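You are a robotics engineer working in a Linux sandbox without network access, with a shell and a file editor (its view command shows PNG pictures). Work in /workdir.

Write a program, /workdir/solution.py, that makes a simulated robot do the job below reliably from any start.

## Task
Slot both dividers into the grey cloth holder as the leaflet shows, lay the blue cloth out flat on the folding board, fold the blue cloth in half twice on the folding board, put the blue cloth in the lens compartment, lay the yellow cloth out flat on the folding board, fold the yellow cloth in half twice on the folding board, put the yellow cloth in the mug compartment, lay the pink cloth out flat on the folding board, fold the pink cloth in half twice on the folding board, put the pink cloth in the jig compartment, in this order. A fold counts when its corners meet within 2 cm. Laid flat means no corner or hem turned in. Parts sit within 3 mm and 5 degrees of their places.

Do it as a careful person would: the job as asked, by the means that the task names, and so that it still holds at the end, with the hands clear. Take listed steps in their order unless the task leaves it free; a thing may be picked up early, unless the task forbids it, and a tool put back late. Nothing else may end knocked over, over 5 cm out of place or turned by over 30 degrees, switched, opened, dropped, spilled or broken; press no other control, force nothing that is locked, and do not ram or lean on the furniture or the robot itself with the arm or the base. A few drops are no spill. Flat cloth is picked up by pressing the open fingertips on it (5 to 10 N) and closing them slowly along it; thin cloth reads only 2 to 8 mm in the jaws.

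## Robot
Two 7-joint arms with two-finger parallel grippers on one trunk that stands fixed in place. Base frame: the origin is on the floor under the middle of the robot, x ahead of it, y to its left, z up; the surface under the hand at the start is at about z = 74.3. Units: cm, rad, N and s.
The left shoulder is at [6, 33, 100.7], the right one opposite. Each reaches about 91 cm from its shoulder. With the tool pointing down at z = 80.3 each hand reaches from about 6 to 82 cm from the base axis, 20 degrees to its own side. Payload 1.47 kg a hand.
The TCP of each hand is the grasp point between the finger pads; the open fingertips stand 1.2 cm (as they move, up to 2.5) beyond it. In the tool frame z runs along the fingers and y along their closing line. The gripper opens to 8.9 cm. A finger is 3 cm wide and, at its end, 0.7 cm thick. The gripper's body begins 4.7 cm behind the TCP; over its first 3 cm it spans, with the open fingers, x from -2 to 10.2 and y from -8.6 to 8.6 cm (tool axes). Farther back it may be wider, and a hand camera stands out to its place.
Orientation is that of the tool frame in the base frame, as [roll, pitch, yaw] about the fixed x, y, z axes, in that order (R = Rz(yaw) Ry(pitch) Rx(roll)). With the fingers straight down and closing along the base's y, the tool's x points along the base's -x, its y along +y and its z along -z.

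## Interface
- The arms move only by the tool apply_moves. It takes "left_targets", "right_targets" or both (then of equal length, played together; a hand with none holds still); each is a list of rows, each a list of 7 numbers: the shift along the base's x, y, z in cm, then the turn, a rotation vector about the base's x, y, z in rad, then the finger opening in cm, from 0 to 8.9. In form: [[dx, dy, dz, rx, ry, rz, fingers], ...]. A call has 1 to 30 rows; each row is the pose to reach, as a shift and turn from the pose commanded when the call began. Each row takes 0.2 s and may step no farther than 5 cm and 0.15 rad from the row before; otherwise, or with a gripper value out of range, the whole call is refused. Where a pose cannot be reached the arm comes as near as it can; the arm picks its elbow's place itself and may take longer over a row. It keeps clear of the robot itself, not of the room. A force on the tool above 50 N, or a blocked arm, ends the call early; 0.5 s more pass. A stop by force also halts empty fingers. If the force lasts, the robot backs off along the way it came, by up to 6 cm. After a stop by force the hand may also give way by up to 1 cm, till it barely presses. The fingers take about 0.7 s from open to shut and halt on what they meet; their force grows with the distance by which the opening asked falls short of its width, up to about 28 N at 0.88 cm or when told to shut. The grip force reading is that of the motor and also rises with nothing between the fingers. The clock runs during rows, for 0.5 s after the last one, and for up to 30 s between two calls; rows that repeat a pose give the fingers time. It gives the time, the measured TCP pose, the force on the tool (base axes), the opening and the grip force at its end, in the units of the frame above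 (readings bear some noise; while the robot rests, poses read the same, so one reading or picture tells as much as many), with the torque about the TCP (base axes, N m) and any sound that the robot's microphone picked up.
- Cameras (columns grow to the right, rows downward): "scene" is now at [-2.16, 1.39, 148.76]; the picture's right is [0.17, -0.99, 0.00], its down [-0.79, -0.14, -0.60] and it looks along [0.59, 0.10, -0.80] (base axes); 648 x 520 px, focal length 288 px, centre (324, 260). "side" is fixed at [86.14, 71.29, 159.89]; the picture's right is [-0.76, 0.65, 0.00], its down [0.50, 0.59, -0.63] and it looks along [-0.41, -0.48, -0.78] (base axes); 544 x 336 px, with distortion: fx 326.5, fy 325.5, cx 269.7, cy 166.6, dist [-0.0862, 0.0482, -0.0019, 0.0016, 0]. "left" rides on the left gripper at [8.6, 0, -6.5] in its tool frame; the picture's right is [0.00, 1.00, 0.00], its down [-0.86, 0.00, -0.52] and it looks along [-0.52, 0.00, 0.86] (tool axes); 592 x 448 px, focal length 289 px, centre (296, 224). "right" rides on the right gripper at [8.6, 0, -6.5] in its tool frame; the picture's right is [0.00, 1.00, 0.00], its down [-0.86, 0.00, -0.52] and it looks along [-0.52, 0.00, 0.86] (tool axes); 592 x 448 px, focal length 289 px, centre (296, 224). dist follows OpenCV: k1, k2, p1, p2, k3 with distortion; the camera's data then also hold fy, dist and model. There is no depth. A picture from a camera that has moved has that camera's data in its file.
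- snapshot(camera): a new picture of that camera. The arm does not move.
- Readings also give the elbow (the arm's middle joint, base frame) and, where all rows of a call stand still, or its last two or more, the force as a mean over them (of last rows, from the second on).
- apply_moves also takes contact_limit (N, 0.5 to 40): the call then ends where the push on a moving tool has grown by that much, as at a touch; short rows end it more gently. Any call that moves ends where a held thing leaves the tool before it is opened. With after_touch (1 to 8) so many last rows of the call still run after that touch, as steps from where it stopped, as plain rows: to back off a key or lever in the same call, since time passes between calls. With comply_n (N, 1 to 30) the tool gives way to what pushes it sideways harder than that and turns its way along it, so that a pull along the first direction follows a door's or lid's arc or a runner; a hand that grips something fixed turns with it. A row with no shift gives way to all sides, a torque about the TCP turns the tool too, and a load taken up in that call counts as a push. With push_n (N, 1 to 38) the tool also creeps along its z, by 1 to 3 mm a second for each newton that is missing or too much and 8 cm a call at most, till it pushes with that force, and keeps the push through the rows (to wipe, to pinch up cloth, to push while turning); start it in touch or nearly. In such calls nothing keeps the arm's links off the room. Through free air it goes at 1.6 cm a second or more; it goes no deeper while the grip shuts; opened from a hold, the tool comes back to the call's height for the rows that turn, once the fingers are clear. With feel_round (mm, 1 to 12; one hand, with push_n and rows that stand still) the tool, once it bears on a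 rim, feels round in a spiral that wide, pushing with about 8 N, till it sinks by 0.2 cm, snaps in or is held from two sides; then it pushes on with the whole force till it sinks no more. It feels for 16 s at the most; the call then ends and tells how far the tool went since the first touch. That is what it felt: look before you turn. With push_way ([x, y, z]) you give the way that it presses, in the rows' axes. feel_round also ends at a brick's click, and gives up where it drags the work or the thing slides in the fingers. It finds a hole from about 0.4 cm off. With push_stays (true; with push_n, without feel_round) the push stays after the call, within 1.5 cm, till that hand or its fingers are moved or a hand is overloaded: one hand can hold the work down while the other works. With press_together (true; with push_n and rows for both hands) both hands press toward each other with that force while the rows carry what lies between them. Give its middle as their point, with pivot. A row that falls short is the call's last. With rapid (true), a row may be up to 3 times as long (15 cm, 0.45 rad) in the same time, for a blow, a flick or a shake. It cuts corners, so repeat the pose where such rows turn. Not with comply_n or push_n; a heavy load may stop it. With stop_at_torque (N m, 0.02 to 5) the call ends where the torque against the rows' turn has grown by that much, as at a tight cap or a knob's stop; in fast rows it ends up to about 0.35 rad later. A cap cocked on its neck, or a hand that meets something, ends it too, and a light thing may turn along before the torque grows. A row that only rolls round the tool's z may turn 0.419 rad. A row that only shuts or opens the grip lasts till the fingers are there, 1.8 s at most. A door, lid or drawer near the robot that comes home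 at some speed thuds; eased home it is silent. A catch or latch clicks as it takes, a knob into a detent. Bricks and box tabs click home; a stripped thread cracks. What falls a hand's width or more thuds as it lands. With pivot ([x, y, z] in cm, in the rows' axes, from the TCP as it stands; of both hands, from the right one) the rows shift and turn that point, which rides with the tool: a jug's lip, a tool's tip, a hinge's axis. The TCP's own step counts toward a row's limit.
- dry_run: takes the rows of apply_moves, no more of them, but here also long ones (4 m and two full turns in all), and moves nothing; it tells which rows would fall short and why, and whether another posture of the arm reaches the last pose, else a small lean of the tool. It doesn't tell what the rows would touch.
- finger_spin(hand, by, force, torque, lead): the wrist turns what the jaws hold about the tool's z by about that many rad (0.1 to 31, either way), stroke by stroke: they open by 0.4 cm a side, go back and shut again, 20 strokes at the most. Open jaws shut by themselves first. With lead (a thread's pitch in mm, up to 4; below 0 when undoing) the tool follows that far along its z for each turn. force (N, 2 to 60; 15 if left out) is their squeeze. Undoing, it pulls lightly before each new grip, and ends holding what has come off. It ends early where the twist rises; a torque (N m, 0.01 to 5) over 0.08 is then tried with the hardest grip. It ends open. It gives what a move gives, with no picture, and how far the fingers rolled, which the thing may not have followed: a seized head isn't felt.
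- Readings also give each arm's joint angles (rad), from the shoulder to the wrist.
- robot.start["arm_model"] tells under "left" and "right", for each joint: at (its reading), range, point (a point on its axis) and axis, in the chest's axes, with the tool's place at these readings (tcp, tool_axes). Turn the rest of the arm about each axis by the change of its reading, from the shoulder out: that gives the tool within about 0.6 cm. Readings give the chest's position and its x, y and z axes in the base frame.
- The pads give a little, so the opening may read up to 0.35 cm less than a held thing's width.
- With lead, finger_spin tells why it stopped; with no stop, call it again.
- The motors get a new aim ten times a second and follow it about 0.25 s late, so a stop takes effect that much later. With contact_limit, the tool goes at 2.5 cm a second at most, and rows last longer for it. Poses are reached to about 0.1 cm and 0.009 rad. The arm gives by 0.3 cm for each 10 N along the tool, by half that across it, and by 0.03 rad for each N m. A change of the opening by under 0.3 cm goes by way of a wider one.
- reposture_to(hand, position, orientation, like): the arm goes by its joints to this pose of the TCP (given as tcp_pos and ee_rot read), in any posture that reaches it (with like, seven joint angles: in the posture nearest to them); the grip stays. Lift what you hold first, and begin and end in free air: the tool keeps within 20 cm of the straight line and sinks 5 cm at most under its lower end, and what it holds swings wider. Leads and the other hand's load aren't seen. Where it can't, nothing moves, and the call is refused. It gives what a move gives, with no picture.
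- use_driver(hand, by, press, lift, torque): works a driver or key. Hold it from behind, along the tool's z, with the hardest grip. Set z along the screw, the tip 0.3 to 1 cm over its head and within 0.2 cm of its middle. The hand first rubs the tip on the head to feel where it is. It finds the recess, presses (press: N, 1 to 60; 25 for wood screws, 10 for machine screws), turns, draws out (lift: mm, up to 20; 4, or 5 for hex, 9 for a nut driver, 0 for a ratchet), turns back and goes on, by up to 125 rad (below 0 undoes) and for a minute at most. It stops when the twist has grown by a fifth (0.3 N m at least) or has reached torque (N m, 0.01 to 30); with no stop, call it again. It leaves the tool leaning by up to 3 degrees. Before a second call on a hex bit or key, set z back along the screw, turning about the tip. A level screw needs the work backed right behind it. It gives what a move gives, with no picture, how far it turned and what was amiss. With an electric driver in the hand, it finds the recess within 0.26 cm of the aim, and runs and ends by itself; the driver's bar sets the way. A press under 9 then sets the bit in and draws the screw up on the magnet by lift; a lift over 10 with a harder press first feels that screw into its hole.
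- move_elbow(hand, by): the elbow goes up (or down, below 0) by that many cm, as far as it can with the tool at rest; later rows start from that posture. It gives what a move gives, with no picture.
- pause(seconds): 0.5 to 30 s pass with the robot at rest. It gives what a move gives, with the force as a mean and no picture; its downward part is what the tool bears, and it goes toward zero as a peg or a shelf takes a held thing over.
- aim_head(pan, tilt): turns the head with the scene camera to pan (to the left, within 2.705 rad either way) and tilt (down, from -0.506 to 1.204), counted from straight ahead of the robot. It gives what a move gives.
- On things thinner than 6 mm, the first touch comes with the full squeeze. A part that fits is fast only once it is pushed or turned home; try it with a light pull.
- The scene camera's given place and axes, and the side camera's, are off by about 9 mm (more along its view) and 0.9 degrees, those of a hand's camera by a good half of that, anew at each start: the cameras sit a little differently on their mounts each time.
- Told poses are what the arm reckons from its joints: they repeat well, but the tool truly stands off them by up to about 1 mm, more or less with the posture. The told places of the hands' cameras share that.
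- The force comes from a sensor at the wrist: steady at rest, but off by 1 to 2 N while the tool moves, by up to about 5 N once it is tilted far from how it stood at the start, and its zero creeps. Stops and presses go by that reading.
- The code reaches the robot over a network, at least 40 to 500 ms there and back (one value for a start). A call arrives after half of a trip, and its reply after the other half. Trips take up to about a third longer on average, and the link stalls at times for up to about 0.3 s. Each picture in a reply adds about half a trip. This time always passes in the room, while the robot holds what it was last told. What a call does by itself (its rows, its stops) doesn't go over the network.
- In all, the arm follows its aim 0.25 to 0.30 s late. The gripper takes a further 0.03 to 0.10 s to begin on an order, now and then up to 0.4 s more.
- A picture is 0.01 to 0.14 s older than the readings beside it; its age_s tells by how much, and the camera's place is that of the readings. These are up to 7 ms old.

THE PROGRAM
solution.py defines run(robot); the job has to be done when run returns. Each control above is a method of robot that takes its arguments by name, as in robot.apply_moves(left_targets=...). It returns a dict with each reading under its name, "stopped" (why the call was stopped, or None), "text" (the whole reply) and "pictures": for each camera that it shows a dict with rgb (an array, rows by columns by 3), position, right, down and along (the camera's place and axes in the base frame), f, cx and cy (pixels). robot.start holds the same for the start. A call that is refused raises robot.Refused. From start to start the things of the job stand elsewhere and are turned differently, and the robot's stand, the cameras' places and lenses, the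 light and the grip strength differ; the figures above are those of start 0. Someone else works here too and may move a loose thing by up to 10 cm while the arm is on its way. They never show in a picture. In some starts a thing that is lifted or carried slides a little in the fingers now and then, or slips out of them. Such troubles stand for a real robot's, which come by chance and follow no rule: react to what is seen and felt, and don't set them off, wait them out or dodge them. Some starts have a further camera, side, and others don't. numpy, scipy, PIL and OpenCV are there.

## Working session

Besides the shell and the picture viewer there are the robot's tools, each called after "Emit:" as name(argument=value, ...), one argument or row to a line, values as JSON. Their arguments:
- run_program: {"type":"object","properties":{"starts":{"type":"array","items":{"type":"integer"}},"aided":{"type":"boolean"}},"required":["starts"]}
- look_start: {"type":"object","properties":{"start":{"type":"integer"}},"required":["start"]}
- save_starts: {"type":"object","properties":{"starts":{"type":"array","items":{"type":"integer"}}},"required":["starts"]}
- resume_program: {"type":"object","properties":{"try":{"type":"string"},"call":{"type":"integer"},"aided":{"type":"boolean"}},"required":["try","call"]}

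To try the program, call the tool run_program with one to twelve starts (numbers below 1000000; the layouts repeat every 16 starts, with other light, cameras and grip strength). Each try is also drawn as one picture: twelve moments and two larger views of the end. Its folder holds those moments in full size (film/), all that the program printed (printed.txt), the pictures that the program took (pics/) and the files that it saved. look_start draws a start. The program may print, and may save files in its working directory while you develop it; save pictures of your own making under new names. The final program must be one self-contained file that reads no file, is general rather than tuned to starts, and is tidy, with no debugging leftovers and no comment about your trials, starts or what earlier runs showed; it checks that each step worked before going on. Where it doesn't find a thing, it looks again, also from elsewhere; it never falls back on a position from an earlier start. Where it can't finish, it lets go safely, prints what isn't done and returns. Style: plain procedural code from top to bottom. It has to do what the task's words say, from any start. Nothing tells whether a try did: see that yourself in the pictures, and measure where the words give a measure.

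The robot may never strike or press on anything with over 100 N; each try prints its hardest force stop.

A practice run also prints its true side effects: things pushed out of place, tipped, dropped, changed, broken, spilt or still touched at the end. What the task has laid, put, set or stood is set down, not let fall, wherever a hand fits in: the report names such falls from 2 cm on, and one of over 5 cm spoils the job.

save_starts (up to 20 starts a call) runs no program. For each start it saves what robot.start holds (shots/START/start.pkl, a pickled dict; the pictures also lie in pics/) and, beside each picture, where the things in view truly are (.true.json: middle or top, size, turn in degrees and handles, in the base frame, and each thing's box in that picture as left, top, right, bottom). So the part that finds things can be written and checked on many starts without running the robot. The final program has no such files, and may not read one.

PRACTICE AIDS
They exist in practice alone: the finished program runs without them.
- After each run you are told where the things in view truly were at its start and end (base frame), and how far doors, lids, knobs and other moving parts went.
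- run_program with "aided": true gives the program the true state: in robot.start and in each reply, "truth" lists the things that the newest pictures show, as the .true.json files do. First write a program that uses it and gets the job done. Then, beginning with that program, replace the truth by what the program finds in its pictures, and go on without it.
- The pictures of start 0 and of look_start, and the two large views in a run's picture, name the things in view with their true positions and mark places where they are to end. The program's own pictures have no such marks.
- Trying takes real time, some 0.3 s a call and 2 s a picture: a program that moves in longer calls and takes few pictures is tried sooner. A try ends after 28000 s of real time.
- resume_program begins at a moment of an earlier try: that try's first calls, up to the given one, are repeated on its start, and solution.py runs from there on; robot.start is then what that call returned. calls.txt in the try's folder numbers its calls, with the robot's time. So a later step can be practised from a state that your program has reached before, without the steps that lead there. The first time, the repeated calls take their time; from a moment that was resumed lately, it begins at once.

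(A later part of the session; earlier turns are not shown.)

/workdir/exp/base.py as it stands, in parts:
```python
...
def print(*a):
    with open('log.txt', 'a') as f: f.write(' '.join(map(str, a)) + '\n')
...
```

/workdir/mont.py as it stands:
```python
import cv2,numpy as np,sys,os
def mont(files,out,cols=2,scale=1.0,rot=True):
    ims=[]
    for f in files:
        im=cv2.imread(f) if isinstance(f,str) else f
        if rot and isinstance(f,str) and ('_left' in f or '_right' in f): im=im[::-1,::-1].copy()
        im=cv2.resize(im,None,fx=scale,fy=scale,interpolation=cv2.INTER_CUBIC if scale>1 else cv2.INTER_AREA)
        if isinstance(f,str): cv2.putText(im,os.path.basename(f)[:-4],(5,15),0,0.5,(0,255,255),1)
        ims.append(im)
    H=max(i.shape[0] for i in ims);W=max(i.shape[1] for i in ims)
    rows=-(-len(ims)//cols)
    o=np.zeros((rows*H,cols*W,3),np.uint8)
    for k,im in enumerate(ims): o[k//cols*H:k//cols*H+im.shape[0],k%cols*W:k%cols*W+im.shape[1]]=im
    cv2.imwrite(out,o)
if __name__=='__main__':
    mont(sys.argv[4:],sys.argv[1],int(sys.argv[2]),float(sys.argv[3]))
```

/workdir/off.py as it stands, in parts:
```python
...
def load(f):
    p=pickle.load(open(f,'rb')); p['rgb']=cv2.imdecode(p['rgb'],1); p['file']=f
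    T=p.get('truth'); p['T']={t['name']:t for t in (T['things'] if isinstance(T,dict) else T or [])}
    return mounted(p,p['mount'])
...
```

View /workdir/view/a.png

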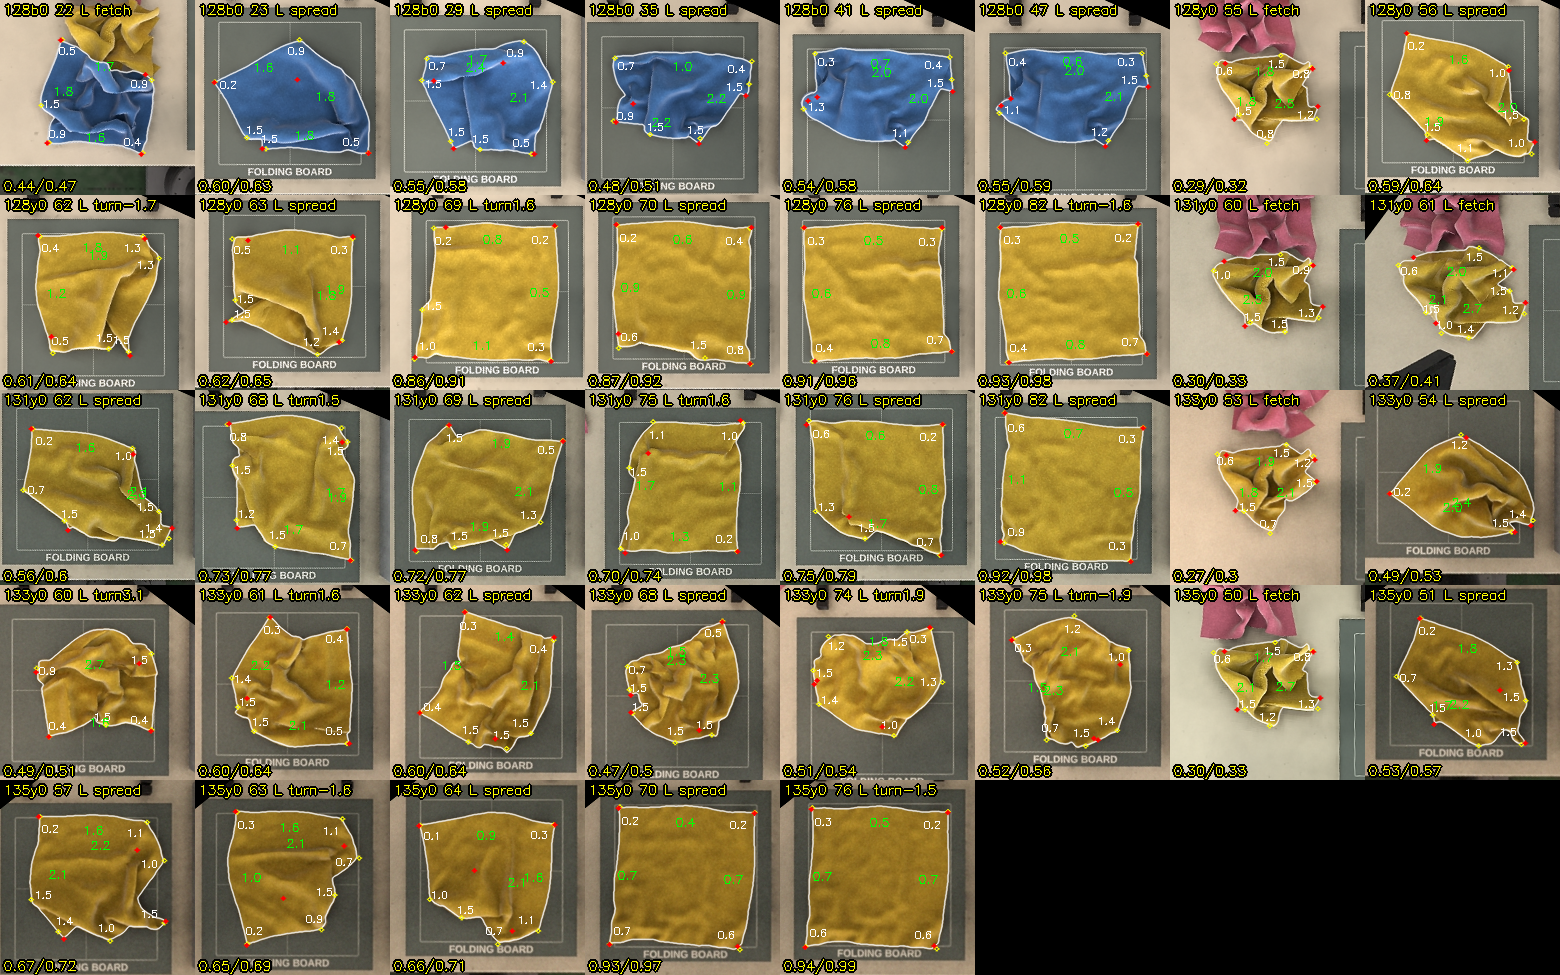

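```bash
cd /workdir && cat > f1m.py <<'E'
import json,sys,re,numpy as np
for a in sys.argv[2].split(','):
    s,c,r=re.match(r'(\d+)(\D)(\d*)',a).groups(); c={'b':'blue','y':'yellow','p':'pink'}[c]
    st=sys.argv[3].split(',') if len(sys.argv)>3 else ['F1']
    print('==',a)
    for m in map(json.loads,open(f'runs/{int(sys.argv[1]):03d}_start{s}/marks.jsonl')):
        if m['c']==c and (not r or str(m['round']) in r) and (m['stage'] in st or m['tag']=='end'):
            K=np.array(m['K'])
            print(f"{m['stage']:2} {m['tag']:14}",' '.join('(%5.1f %5.1f %4.1f)'%tuple(k) for k in K),'L',np.round(m['hands']['left'],1).tolist(),'R',np.round(m['hands']['right'],1).tolist(), (m['V'].get('seen_left'),m['V'].get('seen_right')) if 'servo' in m['tag'] else np.round(m['V'].get('fig',0),1).tolist() if m['tag']=='end' and m['stage']!='L' else '')
E
python3 f1m.py 48 130b,131b
```

```text
== 130b
L  end            ( 12.2 -13.8  0.1) ( 13.4  11.3  0.1) (-12.1  13.2  0.1) (-12.7 -11.9  0.1) L [-3.0, 36.0, 30.0, 8.8] R [-4.9, -1.7, 34.9, 8.8] 
F1 pinched        ( 12.6 -10.1  0.1) ( 13.7   7.7  0.1) (-11.2  13.4  0.1) (-12.4 -11.9  0.1) L [11.7, 6.6, 0.2, 0.3] R [10.9, -8.8, 0.2, 0.3] 
F1 servo          (  2.8  -8.9  4.9) (  2.8   8.8  4.9) (  5.4  13.7  0.5) (  4.9 -11.4  1.0) L [1.0, 8.1, 6.0, 0.3] R [1.1, -8.0, 6.0, 0.3] ([5.4, 13.7], [4.8, -11.3])
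F1 steer 0.0 3.1  (  3.4  -7.9  1.7) (  4.0   9.8  1.7) (  5.4  13.7  0.5) (  4.9 -11.4  1.0) L [2.2, 9.0, 2.8, 0.3] R [1.7, -7.2, 2.8, 0.3] 
F1 steer 0.0 1.9  (  4.8  -8.0  0.5) (  5.3   9.8  0.6) (  5.4  13.7  0.5) (  5.1 -11.3  1.1) L [3.4, 9.0, 1.7, 0.3] R [3.0, -7.2, 1.7, 0.3] 
F1 servo2         (  4.8  -8.0  0.5) (  5.3   9.8  0.5) (  5.4  13.7  0.5) (  5.1 -11.3  1.1) L [3.4, 9.0, 1.7, 0.3] R [3.0, -7.2, 1.7, 0.3] ([5.4, 13.7], [4.9, -11.4])
F1 steer 0.0 0.3  (  4.7  -8.0  0.5) (  5.2   9.8  0.6) (  5.4  13.7  0.5) (  5.1 -11.3  1.1) L [3.4, 9.0, 1.6, 0.3] R [3.0, -7.2, 1.7, 0.3] 
F1 steer 1.6 0.0  (  5.1  -7.7  0.3) (  5.6   9.4  0.3) (  5.5  13.6  0.5) (  5.2 -11.3  1.0) L [3.7, 8.2, 0.8, 0.3] R [3.4, -6.4, 0.8, 0.3] 
F1 steer 0.0 0.0  (  5.1  -8.5  0.2) (  5.6  10.1  0.3) (  5.6  13.6  0.6) (  4.9 -11.5  1.1) L [3.7, 9.0, 0.6, 0.3] R [3.4, -7.3, 0.6, 0.3] 
F1 held           (  5.1  -8.5  0.2) (  5.6  10.1  0.3) (  5.6  13.6  0.6) (  4.9 -11.5  1.1) L [3.7, 9.0, 0.6, 0.3] R [3.4, -7.3, 0.6, 0.3] 
F1 pull left 0    (  5.2  -8.5  0.1) (  5.5  12.8  0.3) (  5.7  13.9  0.1) (  5.1 -11.5  1.1) L [3.8, 11.2, 0.2, 4.2] R [3.5, -7.2, 0.4, 0.3] 
F1 pull right 0   (  5.0 -12.2  0.1) (  5.6  12.7  0.3) (  5.8  13.8  0.1) (  5.5 -12.1  0.1) L [3.8, 11.1, 0.2, 4.2] R [3.3, -9.4, 0.3, 4.1] 
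F1 pull left 2    (  5.1 -12.1  0.1) (  5.4  12.8  0.4) (  5.8  13.8  0.1) (  5.7 -12.0  0.0) L [3.8, 11.2, 0.2, 4.1] R [3.5, -9.5, 0.2, 4.2] 
F1 pull right 2   (  4.7 -13.2  0.1) (  5.5  12.6  0.4) (  5.9  13.7  0.0) (  5.6 -12.2  0.1) L [3.9, 11.0, 0.2, 4.1] R [3.4, -9.4, 0.3, 4.2] 
F1 open           (  4.7 -13.2  0.1) (  5.5  12.6  0.4) (  5.9  13.7  0.0) (  5.6 -12.2  0.1) L [3.9, 11.0, 0.2, 4.1] R [3.4, -9.4, 0.3, 4.2] 
F1 end            (  4.9 -12.7  0.4) (  5.4  12.7  0.3) (  5.8  13.8  0.3) (  5.6 -11.9  0.7) L [-3.0, 36.0, 30.0, 8.8] R [-5.0, -1.6, 27.1, 8.8] [[5.6, -12.6], [5.6, 13.8], [-6.2, 14.3], [-7.2, -12.1]]
F2 end            (  6.2   3.5  0.3) (  4.6   2.3  0.3) (  5.6   2.0  0.4) (  4.1   2.7  0.5) L [-3.0, 36.0, 30.0, 8.9] R [-5.4, 5.6, 19.6, 8.8] [[6.0, 2.4], [5.1, 15.4], [-7.3, 15.0], [-7.2, 0.7]]
S  end            (-12.3 -25.5  0.8) (-10.5 -24.3  0.4) (-11.5 -24.3  0.5) (-10.7 -24.9  0.5) L [-3.0, 36.0, 30.0, 8.8] R [-10.7, -25.7, 19.6, 8.9] [[1.4, -36.4], [-1.7, -21.6], [-12.0, -25.0], [-10.5, -36.4]]
== 131b
L  end            ( 13.1 -13.2  0.3) ( 13.2  12.0  0.1) (-12.4  12.6  0.1) (-11.5 -11.8  0.1) L [-4.8, 2.1, 34.8, 8.8] R [-3.0, -35.9, 30.0, 8.9] 
F1 pinched        ( 13.4  -9.5  0.1) ( 13.5   8.6  0.1) (-11.8  12.9  0.2) (-11.0 -12.0  0.2) L [11.6, 7.3, 0.2, 0.3] R [11.6, -8.6, 0.2, 0.3] 
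F1 servo          (  2.5  -8.7  4.8) (  2.8   8.6  4.5) (  6.1  13.9  0.1) (  5.5 -10.7  0.9) L [1.0, 8.0, 5.8, 0.2] R [1.0, -8.1, 6.0, 0.3] ([6.11, 13.6], [5.19, -11.1])
F1 steer 0.0 3.1  (  3.8  -7.7  1.6) (  4.7   9.4  1.4) (  6.1  14.0  0.1) (  5.5 -10.7  0.9) L [2.8, 8.9, 2.7, 0.2] R [2.3, -7.2, 2.8, 0.3] 
F1 steer 0.0 1.9  (  5.0  -7.8  0.7) (  6.0   9.5  0.6) (  6.1  14.0  0.1) (  5.7 -10.8  0.9) L [4.0, 9.0, 1.9, 0.2] R [3.4, -7.2, 1.9, 0.3] 
F1 servo2         (  5.0  -7.8  0.7) (  5.9   9.4  0.6) (  6.1  14.0  0.1) (  5.7 -10.8  0.9) L [4.0, 9.0, 1.9, 0.2] R [3.4, -7.2, 1.9, 0.3] ([6.21, 13.6], [5.29, -11.1])
F1 steer 0.0 0.3  (  5.1  -7.8  0.7) (  6.1   9.5  0.6) (  6.1  14.0  0.1) (  5.7 -10.8  0.9) L [4.1, 9.0, 1.9, 0.2] R [3.6, -7.2, 1.9, 0.3] 
F1 steer 1.6 0.0  (  5.4  -7.6  0.4) (  6.3   9.1  0.3) (  6.3  13.8  0.1) (  5.8 -10.8  0.8) L [4.4, 8.1, 1.1, 0.2] R [3.9, -6.5, 1.1, 0.3] 
F1 steer 0.0 0.0  (  5.3  -8.4  0.5) (  6.4  10.1  0.3) (  6.4  13.8  0.1) (  5.7 -11.1  0.9) L [4.4, 9.0, 0.9, 0.2] R [3.8, -7.2, 0.9, 0.3] 
F1 held           (  5.3  -8.4  0.5) (  6.4  10.1  0.3) (  6.4  13.8  0.1) (  5.7 -11.1  0.9) L [4.4, 9.0, 0.9, 0.2] R [3.8, -7.2, 0.9, 0.3] 
F1 pull left 0    (  5.4  -8.4  0.2) (  6.5  12.4  0.6) (  6.5  13.7  0.1) (  5.5 -11.2  0.9) L [4.6, 11.2, 0.2, 4.0] R [3.9, -7.1, 0.4, 0.3] 
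F1 pull right 0   (  5.2 -11.8  0.1) (  6.6  12.3  0.6) (  6.6  13.6  0.1) (  5.9 -12.2  0.1) L [4.7, 11.1, 0.2, 4.1] R [3.8, -9.4, 0.2, 4.1] 
F1 pull left 2    (  5.4 -11.6  0.1) (  6.6  12.4  0.6) (  6.6  13.5  0.1) (  6.0 -12.1  0.1) L [4.6, 11.1, 0.2, 4.1] R [3.9, -9.4, 0.1, 4.1] 
F1 pull right 2   (  5.1 -12.8  0.2) (  6.6  12.3  0.6) (  6.6  13.4  0.1) (  6.0 -12.3  0.3) L [4.6, 11.0, 0.1, 4.2] R [3.8, -9.4, 0.2, 4.0] 
F1 open           (  5.1 -12.8  0.2) (  6.6  12.3  0.6) (  6.6  13.4  0.1) (  6.0 -12.3  0.3) L [4.6, 11.0, 0.1, 4.2] R [3.8, -9.4, 0.2, 4.0] 
F1 loose          (  5.0 -13.0  0.4) (  6.6  12.2  0.3) (  6.6  13.5  0.1) (  5.9 -12.1  0.6) L [-4.8, 2.1, 27.1, 8.9] R [-3.0, -36.0, 30.0, 8.8] 
F1 end            (  4.7 -13.3  0.4) (  6.4  11.9  0.3) (  6.5  13.2  0.1) (  6.0 -12.1  0.6) L [-4.8, 2.1, 27.1, 8.9] R [-3.0, -36.0, 30.0, 8.8] [[6.0, -12.8], [6.3, 13.1], [-6.6, 13.4], [-7.1, -12.4]]
F2 end            (  6.6 -10.2  0.4) (  3.6 -11.9  0.3) (  5.1 -11.9  0.1) (  4.3 -11.8  0.3) L [-6.0, -2.7, 19.5, 8.8] R [-3.0, -36.0, 30.0, 8.8] [[5.4, -11.7], [5.2, 1.6], [-7.3, 1.0], [-7.6, -13.3]]
S  end            (-12.7 -24.6  0.2) ( -9.5 -22.2  0.4) (-10.9 -21.7  0.2) (-10.6 -22.7  0.4) L [-3.0, 36.0, 30.0, 8.8] R [-10.9, -30.6, 19.5, 8.9] [[0.9, -35.5], [1.5, -21.0], [-10.0, -22.0], [-11.4, -35.9]]
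```

```bash
cd /workdir && cat d7.py; cat > d9.py <<'E'
import json,sys,glob,numpy as np,collections
def rounds(runs):
    for n in runs:
        for f in sorted(glob.glob(f'runs/{n:03d}_start*/marks.jsonl')):
            R=collections.OrderedDict()
            for m in map(json.loads,open(f)):
                m['K']=np.array(m['K']); R.setdefault((m['c'],m['round']),[]).append(m)
            for (c,r),M in R.items(): yield f"{n}:{M[0]['start']}{c[0]}{r}",M
def get(M,st,tag,last=True):
    L=[m for m in M if m['stage']==st and m['tag'].startswith(tag)]
    return (L[-1] if last else L[0]) if L else None
if __name__=='__main__':
  rows=[]
  for name,M in rounds([int(a) for a in sys.argv[1].split(',')]):
    L,p,h,e=get(M,'L','end'),get(M,'F1','pinched'),get(M,'F1','held'),get(M,'F1','end')
    if not(L and p and h and e): continue
    K=L['K']; far=np.argsort(-K[:,0])[:2]; near=np.argsort(-K[:,0])[2:]
    tl,tr=sorted(far,key=lambda i:-K[i,1]); bl,br=sorted(near,key=lambda i:-K[i,1])
    hem=np.linalg.norm(K[tl,:2]-K[tr,:2]); low=np.linalg.norm(K[bl,:2]-K[br,:2])
    fl=K[tl,1]-p['hands']['left'][1]; fr=p['hands']['right'][1]-K[tr,1]
    E=e['K']; el=E[tl,1]-h['hands']['left'][1]; er=h['hands']['right'][1]-E[tr,1]
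    bl_=E[bl,1]-h['hands']['left'][1]; br_=h['hands']['right'][1]-E[br,1]
    acts=[m['tag'][0] for m in M if m['stage']=='L' and m['tag'][:4] in('fetc','turn','spre')]
    f2=get(M,'F2','end'); s=get(M,'S','end')
    D=lambda m: 0 if not m else max(np.linalg.norm(a[:2]-b[:2]) for a in m['K'] for b in m['K'])
    rows.append((hem,f"{name:10} {''.join(acts)[-3:]:3} hem {hem:.1f} low {low:.1f} bite {fl:.1f} {fr:.1f} -> top {el:.1f} {er:.1f} bot {bl_:.1f} {br_:.1f} | dy {E[tl,1]-E[bl,1]:5.1f} {E[tr,1]-E[br,1]:5.1f} dx {E[tl,0]-E[bl,0]:5.1f} {E[tr,0]-E[br,0]:5.1f} D {D(f2):.1f} {D(s):.1f}"))
  for r in sorted(rows): print(r[1])
E
python3 d9.py 46,47,48
```

```text
from st import *
A=[]
print('            K0-c K1-c (ready)   | K2-b K3-b (ready)   | K0 move ready>held>end | K3-hand pinched | K3-hand held xyz | K3 out-held, end-out | K2-K3 pinched end | K3-K0')
for n in sys.argv[1].split(','):
  for name,L,t in rounds(n):
    if ('F2','end') not in t or t['L','end']['open']<0.97: continue
    i=idx(t); g=lambda tag:t['F2',tag]['K'][i]; H=lambda tag:np.array(t['F2',tag]['hands']['left'][:3]); F=np.array(t['F2','ready']['V']['fig'])
    r=[g('ready')[:2,:2]-F[2], g('ready')[2:,:2]-F[1], [(g('held')-g('ready'))[0,:2],(g('end')-g('held'))[0,:2]], g('pinched')[3]-H('pinched'), g('held')[3]-H('held'),
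       [(g('out')-g('held'))[3,:2],(g('end')-g('out'))[3,:2]], [(g('pinched')[2]-g('pinched')[3])[:2],(g('end')[2]-g('end')[3])[:2]], (g('end')[3]-g('end')[0])[:2]]
    print(n,name,'|'.join(f(x) for x in r),t['F2','pinched']['hands']['left'][3],t['F2','ready']['V'].get('share2')); A.append(np.concatenate([np.ravel(x) for x in r]))
A=np.array(A); m=np.nanmedian(A,0); cut=np.cumsum([np.size(x) for x in r])[:-1]; print('median  ','|'.join(map(f,np.split(m,cut)))); print('mad     ','|'.join(map(f,np.split(1.48*np.nanmedian(abs(A-m),0),cut))))
48:136p0   fts hem 24.7 low 25.0 bite 4.7 4.7 -> top 5.0 3.8 bot 5.3 4.5 | dy  -0.3   0.7 dx  -0.7  -0.1 D 1.1 1.2
46:10b0    fts hem 24.8 low 25.9 bite 4.7 4.9 -> top 4.4 4.9 bot 4.9 4.9 | dy  -0.5   0.0 dx   0.2   0.2 D 1.7 1.9
48:136b0   ft  hem 25.1 low 24.5 bite 4.8 4.7 -> top 5.0 4.5 bot 4.6 5.2 | dy   0.4   0.7 dx   0.2   0.2 D 0.8 0.7
48:130b0   fs  hem 25.1 low 25.1 bite 4.8 4.9 -> top 3.8 5.4 bot 4.9 4.6 | dy  -1.1  -0.8 dx  -0.4  -0.7 D 2.2 2.2
48:131b0   sst hem 25.2 low 24.4 bite 4.7 4.6 -> top 2.9 6.1 bot 4.2 4.9 | dy  -1.3  -1.2 dx  -0.1  -1.3 D 3.4 4.0
48:142y0   fts hem 25.2 low 25.6 bite 4.6 4.6 -> top 5.4 4.1 bot 4.6 5.4 | dy   0.8   1.3 dx   0.0   0.4 D 0.8 1.1
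46:5b0     fs  hem 25.2 low 24.9 bite 4.7 4.8 -> top 5.5 3.6 bot 5.3 4.1 | dy   0.2   0.5 dx  -0.6   0.7 D 1.4 2.2
48:128p0   f   hem 25.2 low 25.4 bite 4.9 4.4 -> top 4.6 4.2 bot 3.9 5.5 | dy   0.7   1.3 dx  -0.1   0.9 D 1.2 1.3
48:137y0   fs  hem 25.2 low 24.3 bite 4.8 4.5 -> top 4.5 4.7 bot 4.3 5.5 | dy   0.2   0.8 dx  -0.1   0.4 D 0.9 0.7
46:14b0    fts hem 25.3 low 25.6 bite 4.7 4.8 -> top 5.6 3.6 bot 5.0 4.9 | dy   0.6   1.3 dx  -0.2   0.1 D 2.9 3.1
46:6b0     fts hem 25.3 low 25.6 bite 4.8 4.7 -> top 6.1 3.6 bot 5.8 4.2 | dy   0.3   0.6 dx   0.0  -0.2 D 0.7 0.8
48:132b0   fs  hem 25.3 low 25.0 bite 4.8 4.8 -> top 5.2 3.6 bot 4.9 4.6 | dy   0.3   1.0 dx  -0.6   1.0 D 1.3 1.6
48:137b0   fs  hem 25.4 low 25.4 bite 5.0 4.7 -> top 3.7 5.2 bot 4.1 5.3 | dy  -0.4   0.1 dx  -0.2   0.5 D 1.7 1.9
48:137p0   fts hem 25.4 low 25.4 bite 4.6 4.6 -> top 4.8 4.5 bot 5.1 4.8 | dy  -0.3   0.3 dx   0.2  -0.3 D 0.8 0.7
48:133b0   fs  hem 25.4 low 25.4 bite 4.8 4.9 -> top 4.6 4.4 bot 4.7 4.6 | dy  -0.1   0.2 dx  -0.5   0.8 D 1.6 1.7
48:135p0   tts hem 25.4 low 25.1 bite 4.9 4.6 -> top 5.3 4.1 bot 4.8 4.8 | dy   0.5   0.7 dx  -0.2  -0.3 D 1.3 0.0
48:142p1       hem 25.4 low 24.7 bite 4.8 4.7 -> top 4.9 4.7 bot 5.0 5.1 | dy  -0.1   0.4 dx   1.3   0.4 D 1.3 0.6
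48:131p0   fts hem 25.5 low 25.5 bite 4.9 4.7 -> top 5.4 4.2 bot 5.2 4.7 | dy   0.1   0.5 dx   0.3  -0.2 D 0.9 1.4
46:7b0     fts hem 25.5 low 25.2 bite 4.6 4.7 -> top 6.0 3.4 bot 6.1 3.8 | dy  -0.1   0.4 dx   0.2  -0.5 D 1.0 1.2
48:135b0   fts hem 25.5 low 25.5 bite 4.9 4.7 -> top 5.0 4.4 bot 4.1 5.8 | dy   0.9   1.4 dx   0.0   0.7 D 1.2 1.3
48:132y0   ffs hem 25.5 low 25.7 bite 4.9 4.6 -> top 5.8 3.2 bot 5.9 3.8 | dy  -0.1   0.6 dx   0.1  -0.6 D 1.2 1.3
46:1b0     ft  hem 25.6 low 24.4 bite 4.8 4.6 -> top 5.2 4.0 bot 4.6 5.2 | dy   0.6   1.2 dx   0.0   1.1 D 1.5 1.8
48:130p0   fts hem 25.6 low 25.9 bite 4.8 4.6 -> top 5.1 4.6 bot 4.9 5.1 | dy   0.2   0.5 dx   0.5   0.2 D 0.7 2.7
48:130y0   fst hem 25.6 low 24.4 bite 4.8 4.8 -> top 4.5 4.9 bot 5.9 3.8 | dy  -1.4  -1.2 dx  -0.2  -0.8 D 5.3 0.0
48:132p1       hem 25.6 low 24.8 bite 4.8 4.9 -> top 4.7 4.6 bot 5.1 4.7 | dy  -0.4   0.1 dx   0.9   0.3 D 1.5 1.7
46:2b0     fts hem 25.7 low 25.1 bite 4.7 4.8 -> top 5.9 3.5 bot 4.9 5.1 | dy   1.0   1.6 dx   0.0   0.8 D 1.0 4.6
48:136y0   fss hem 25.7 low 25.7 bite 4.8 4.7 -> top 5.8 3.6 bot 5.5 4.6 | dy   0.3   1.0 dx   0.3  -0.1 D 0.4 1.4
46:15b1        hem 25.7 low 24.7 bite 4.7 5.1 -> top 5.3 4.6 bot 4.9 5.1 | dy   0.4   0.5 dx   0.9   0.6 D 1.5 1.2
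```

```bash
cd /workdir && cat pp.py; grep -n "photo\|pinch" runs/048_start130/log.txt | sed -n 18,60p | cut -c1-200;  grep -n "photo" runs/048_start131/log.txt | sed -n 20,50p | cut -c1-200
```

```text
from off import *
# pp.py run cols scale start:ids ...
ims=[]
for a in sys.argv[4:]:
    s,ids=a.split(':'); s=s.strip('byp')
    for r in ids.split(','):
        r=[int(x) for x in r.split('-')]
        for i in range(r[0],r[-1]+1):
            p=load(f'runs/{int(sys.argv[1]):03d}_start{s}/p{i:03d}.pkl')
            ims.append(label(np.ascontiguousarray(np.clip(255*(p["rgb"][...,::-1]/255.)**0.75,0,255).astype(np.uint8)),f"{s} {p['id']} {p['camera']} {p['tag']}"))
mont(ims,'view/a.png',int(sys.argv[2]),float(sys.argv[3]))
62:  #62 photo p018 scene None
64:  #64 photo p019 right None
79:  #79 photo p020 right None
88:  #88 photo p021 scene L blue
90:  #90 photo p022 left L blue
92:  #92 [grab>pinch] t=170.6 | l [28.19, 4.41, 78.45, -0.67, -0.0, 0.0] F=[-0.3, -0.2, -0.3] o=4.0 g=0.1
93:  #93 [pinch>touch_down] t=173.8 | l [28.26, 4.33, 74.24, -0.67, 0.0, 0.0] F=[-0.3, -0.3, 1.6] o=4.03 g=0.0 TOUCH
94:  #94 [pinch>work_fingers] t=178.0 | l [28.2, 4.27, 74.39, -0.67, -0.0, -0.0] F=[-1.2, -0.5, 5.5] o=1.02 g=25.3
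104:  #104 photo p023 right L blue
106:  #106 photo p024 left L blue
107:  #107 photo p025 right L blue
108:  #108 [take_hem>pinch] t=206.1 | r [48.67, -29.49, 78.74, 0.41, -0.0, 0.0] F=[-0.2, 0.2, -0.1] o=4.0 g=0.0
109:  #109 [pinch>touch_down] t=209.3 | r [48.66, -29.48, 74.44, 0.41, 0.0, 0.0] F=[-0.3, 0.2, 1.3] o=4.0 g=0.1 TOUCH
110:  #110 [pinch>work_fingers] t=212.1 | r [48.07, -27.78, 74.48, 0.41, 0.0, 0.0] F=[0.6, -1.3, 5.0] o=0.26 g=26.6
111:  #111 [take_hem>pinch] t=213.1 | l [40.66, -10.84, 78.88, 0.41, -0.0, 0.01] F=[-0.4, -0.4, -0.2] o=3.97 g=0.1
112:  #112 [pinch>touch_down] t=216.3 | l [40.69, -10.93, 74.43, 0.41, -0.0, 0.01] F=[-0.5, -0.1, 0.8] o=3.97 g=0.1 TOUCH
113:  #113 [pinch>work_fingers] t=219.1 | l [41.51, -12.76, 74.46, 0.41, -0.0, 0.0] F=[-1.1, 1.0, 4.1] o=0.26 g=26.7
116:  #116 photo p026 scene z hang
135:  #135 photo p027 left z open
136:  #136 photo p028 right z open
141:  #141 photo p029 right L blue
143:  #143 photo p030 left F1 blue
144:  #144 photo p031 right F1 blue
145:  #145 [take_hem>pinch] t=276.4 | r [50.66, -32.14, 78.82, -0.04, -0.0, -0.0] F=[-0.3, 0.4, 0.5] o=4.0 g=0.1
146:  #146 [pinch>touch_down] t=279.5 | r [50.74, -32.1, 74.45, -0.05, -0.0, -0.0] F=[0.0, -0.2, 1.3] o=4.0 g=0.1 TOUCH
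147:  #147 [pinch>work_fingers] t=282.4 | r [50.95, -30.26, 74.47, -0.05, -0.0, -0.0] F=[-0.1, -1.2, 4.4] o=0.29 g=4.2
148:  #148 [take_hem>pinch] t=283.4 | l [51.68, -12.81, 78.83, -0.05, -0.0, -0.0] F=[-0.6, 0.0, -0.2] o=4.0 g=0.0
149:  #149 [pinch>touch_down] t=286.6 | l [51.66, -12.84, 74.44, -0.05, -0.0, -0.0] F=[-0.4, -0.1, 0.3] o=4.0 g=0.1 TOUCH
150:  #150 [pinch>work_fingers] t=289.4 | l [51.73, -14.88, 74.47, -0.05, 0.0, -0.0] F=[-0.9, 1.6, 5.8] o=0.26 g=27.0
153:  #153 photo p032 left F1 blue
154:  #154 photo p033 right F1 blue
157:  #157 photo p034 left F1 blue
158:  #158 photo p035 right F1 blue
176:  #176 photo p036 left z open
177:  #177 photo p037 right z open
182:  #182 photo p038 right F1 blue
192:  #191 photo p039 left F2 blue
198:  #196 photo p040 left z scoop
200:  #198 photo p041 left z held
209:  #207 photo p042 right F2 blue
219:  #216 photo p043 left S blue
228:  #224 photo p044 left S blue
235:  #230 photo p045 right z scoop
79:  #79 photo p020 right None
88:  #88 photo p021 scene L blue
90:  #90 photo p022 left L blue
103:  #103 photo p023 left L blue
113:  #113 photo p024 left L blue
115:  #115 photo p025 left L blue
116:  #116 photo p026 right L blue
125:  #125 photo p027 scene z hang
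144:  #144 photo p028 left z open
145:  #145 photo p029 right z open
150:  #150 photo p030 left L blue
152:  #152 photo p031 left L blue
153:  #153 photo p032 right L blue
162:  #162 photo p033 scene z hang
181:  #181 photo p034 left z open
182:  #182 photo p035 right z open
187:  #187 photo p036 left L blue
197:  #197 photo p037 left L blue
199:  #199 photo p038 left F1 blue
200:  #200 photo p039 right F1 blue
209:  #209 photo p040 left F1 blue
210:  #210 photo p041 right F1 blue
213:  #213 photo p042 left F1 blue
214:  #214 photo p043 right F1 blue
232:  #232 photo p044 left z open
233:  #233 photo p045 right z open
238:  #238 photo p046 left F1 blue
254:  #254 photo p047 left F1 blue
263:  #262 photo p048 left F2 blue
269:  #267 photo p049 left z scoop
273:  #271 photo p050 left F2 blue
```

```bash
cd /workdir && python3 pp.py 48 4 0.66 130:29,31,33,37,38,42 131:37,39,41,45,47,55
```

```text
(no output)
```

View /workdir/view/a.png

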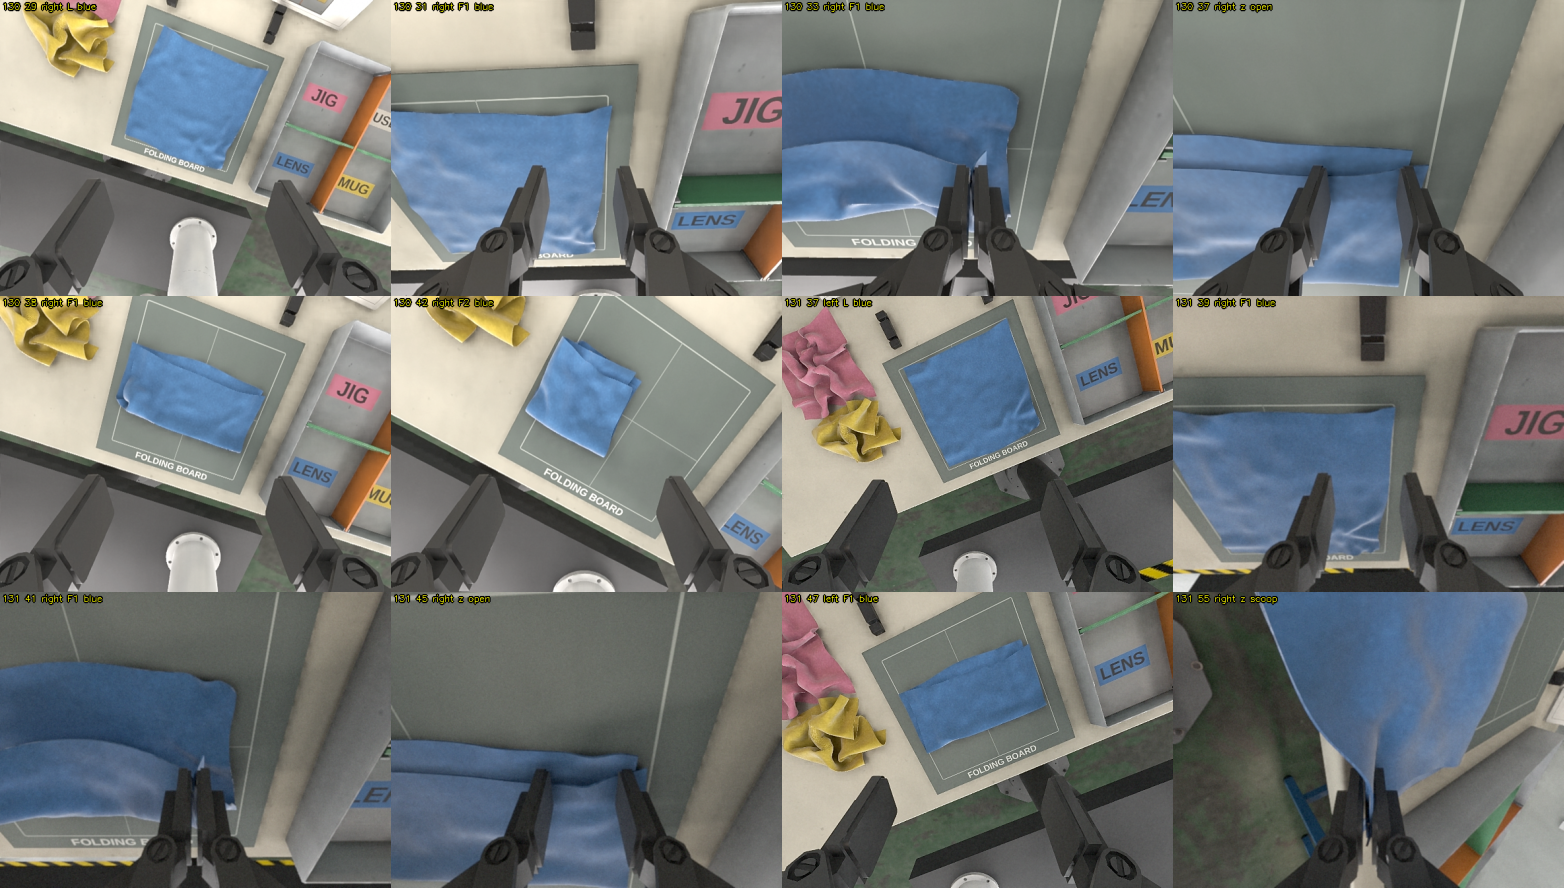

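```bash
cd /workdir && cat off.py | head -40; python3 - <<'E'
import sys
sys.argv=['x']
from off import *
for i in (38,42):
    p=load(f'runs/048_start130/p{i:03d}.pkl')
    T=p['truth']; T=T['things'] if isinstance(T,dict) else T
    for t in T:
        if t['name']=='blue cloth': print(t)
E
```

```text
"""offline helpers: loads src/*.py into this namespace"""
import glob,pickle,os,sys,re
exec(''.join(open(f).read() for f in sorted(glob.glob('/workdir/src/*.py'))))
from mont import mont
np.set_printoptions(precision=2,suppress=True,linewidth=200)
def load(f):
    p=pickle.load(open(f,'rb')); p['rgb']=cv2.imdecode(p['rgb'],1); p['file']=f
    T=p.get('truth'); p['T']={t['name']:t for t in (T['things'] if isinstance(T,dict) else T or [])}
    return mounted(p,p['mount'])
def loadall(d): return [load(f) for f in sorted(glob.glob(d+'/p[0-9]*.pkl'))]
def runs(n): return sorted(glob.glob(f'/workdir/runs/{int(n):03d}_*'),key=lambda d:int(re.findall(r'start(\d+)',d)[0]))
def up(im):
    """level grid image (x cols, y rows) -> robot's view (x up, y left), BGR"""
    im=im.swapaxes(0,1)[::-1,::-1]
    return np.ascontiguousarray(im[...,::-1]) if im.ndim==3 else cv2.cvtColor(np.ascontiguousarray(im),cv2.COLOR_GRAY2BGR)
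def label(im,t,y=14): cv2.putText(im,str(t),(3,y),0,0.45,(0,0,0),3); cv2.putText(im,str(t),(3,y),0,0.45,(0,255,255),1); return im
def pic(p): return label(np.ascontiguousarray(p['rgb'][::-1,::-1,::-1] if p['camera']!='scene' else p['rgb'][...,::-1]),f"{p['file'][-17:-4]} {p['tag']}")
{'name': 'blue cloth', 'centre': [39.3, -20.7, 74.7], 'corners': [[33.0, -33.4, 74.5], [44.9, -34.1, 74.7], [45.8, -7.6, 74.6], [35.3, -7.2, 74.6]], 'top_z': 77.0, 'own_corners': [[44.9, -34.1, 74.7], [45.4, -8.7, 74.6], [45.8, -7.6, 74.6], [45.6, -33.3, 75.0]], 'lies_open': 0.54}
{'name': 'blue cloth', 'centre': [38.9, -13.0, 75.1], 'corners': [[32.9, -6.5, 75.0], [32.7, -20.6, 74.7], [45.6, -19.4, 74.7], [44.5, -6.8, 77.0]], 'top_z': 78.1, 'own_corners': [[46.2, -17.9, 74.6], [44.6, -19.1, 74.6], [45.6, -19.4, 74.7], [44.1, -18.7, 74.8]], 'lies_open': 0.28}
```

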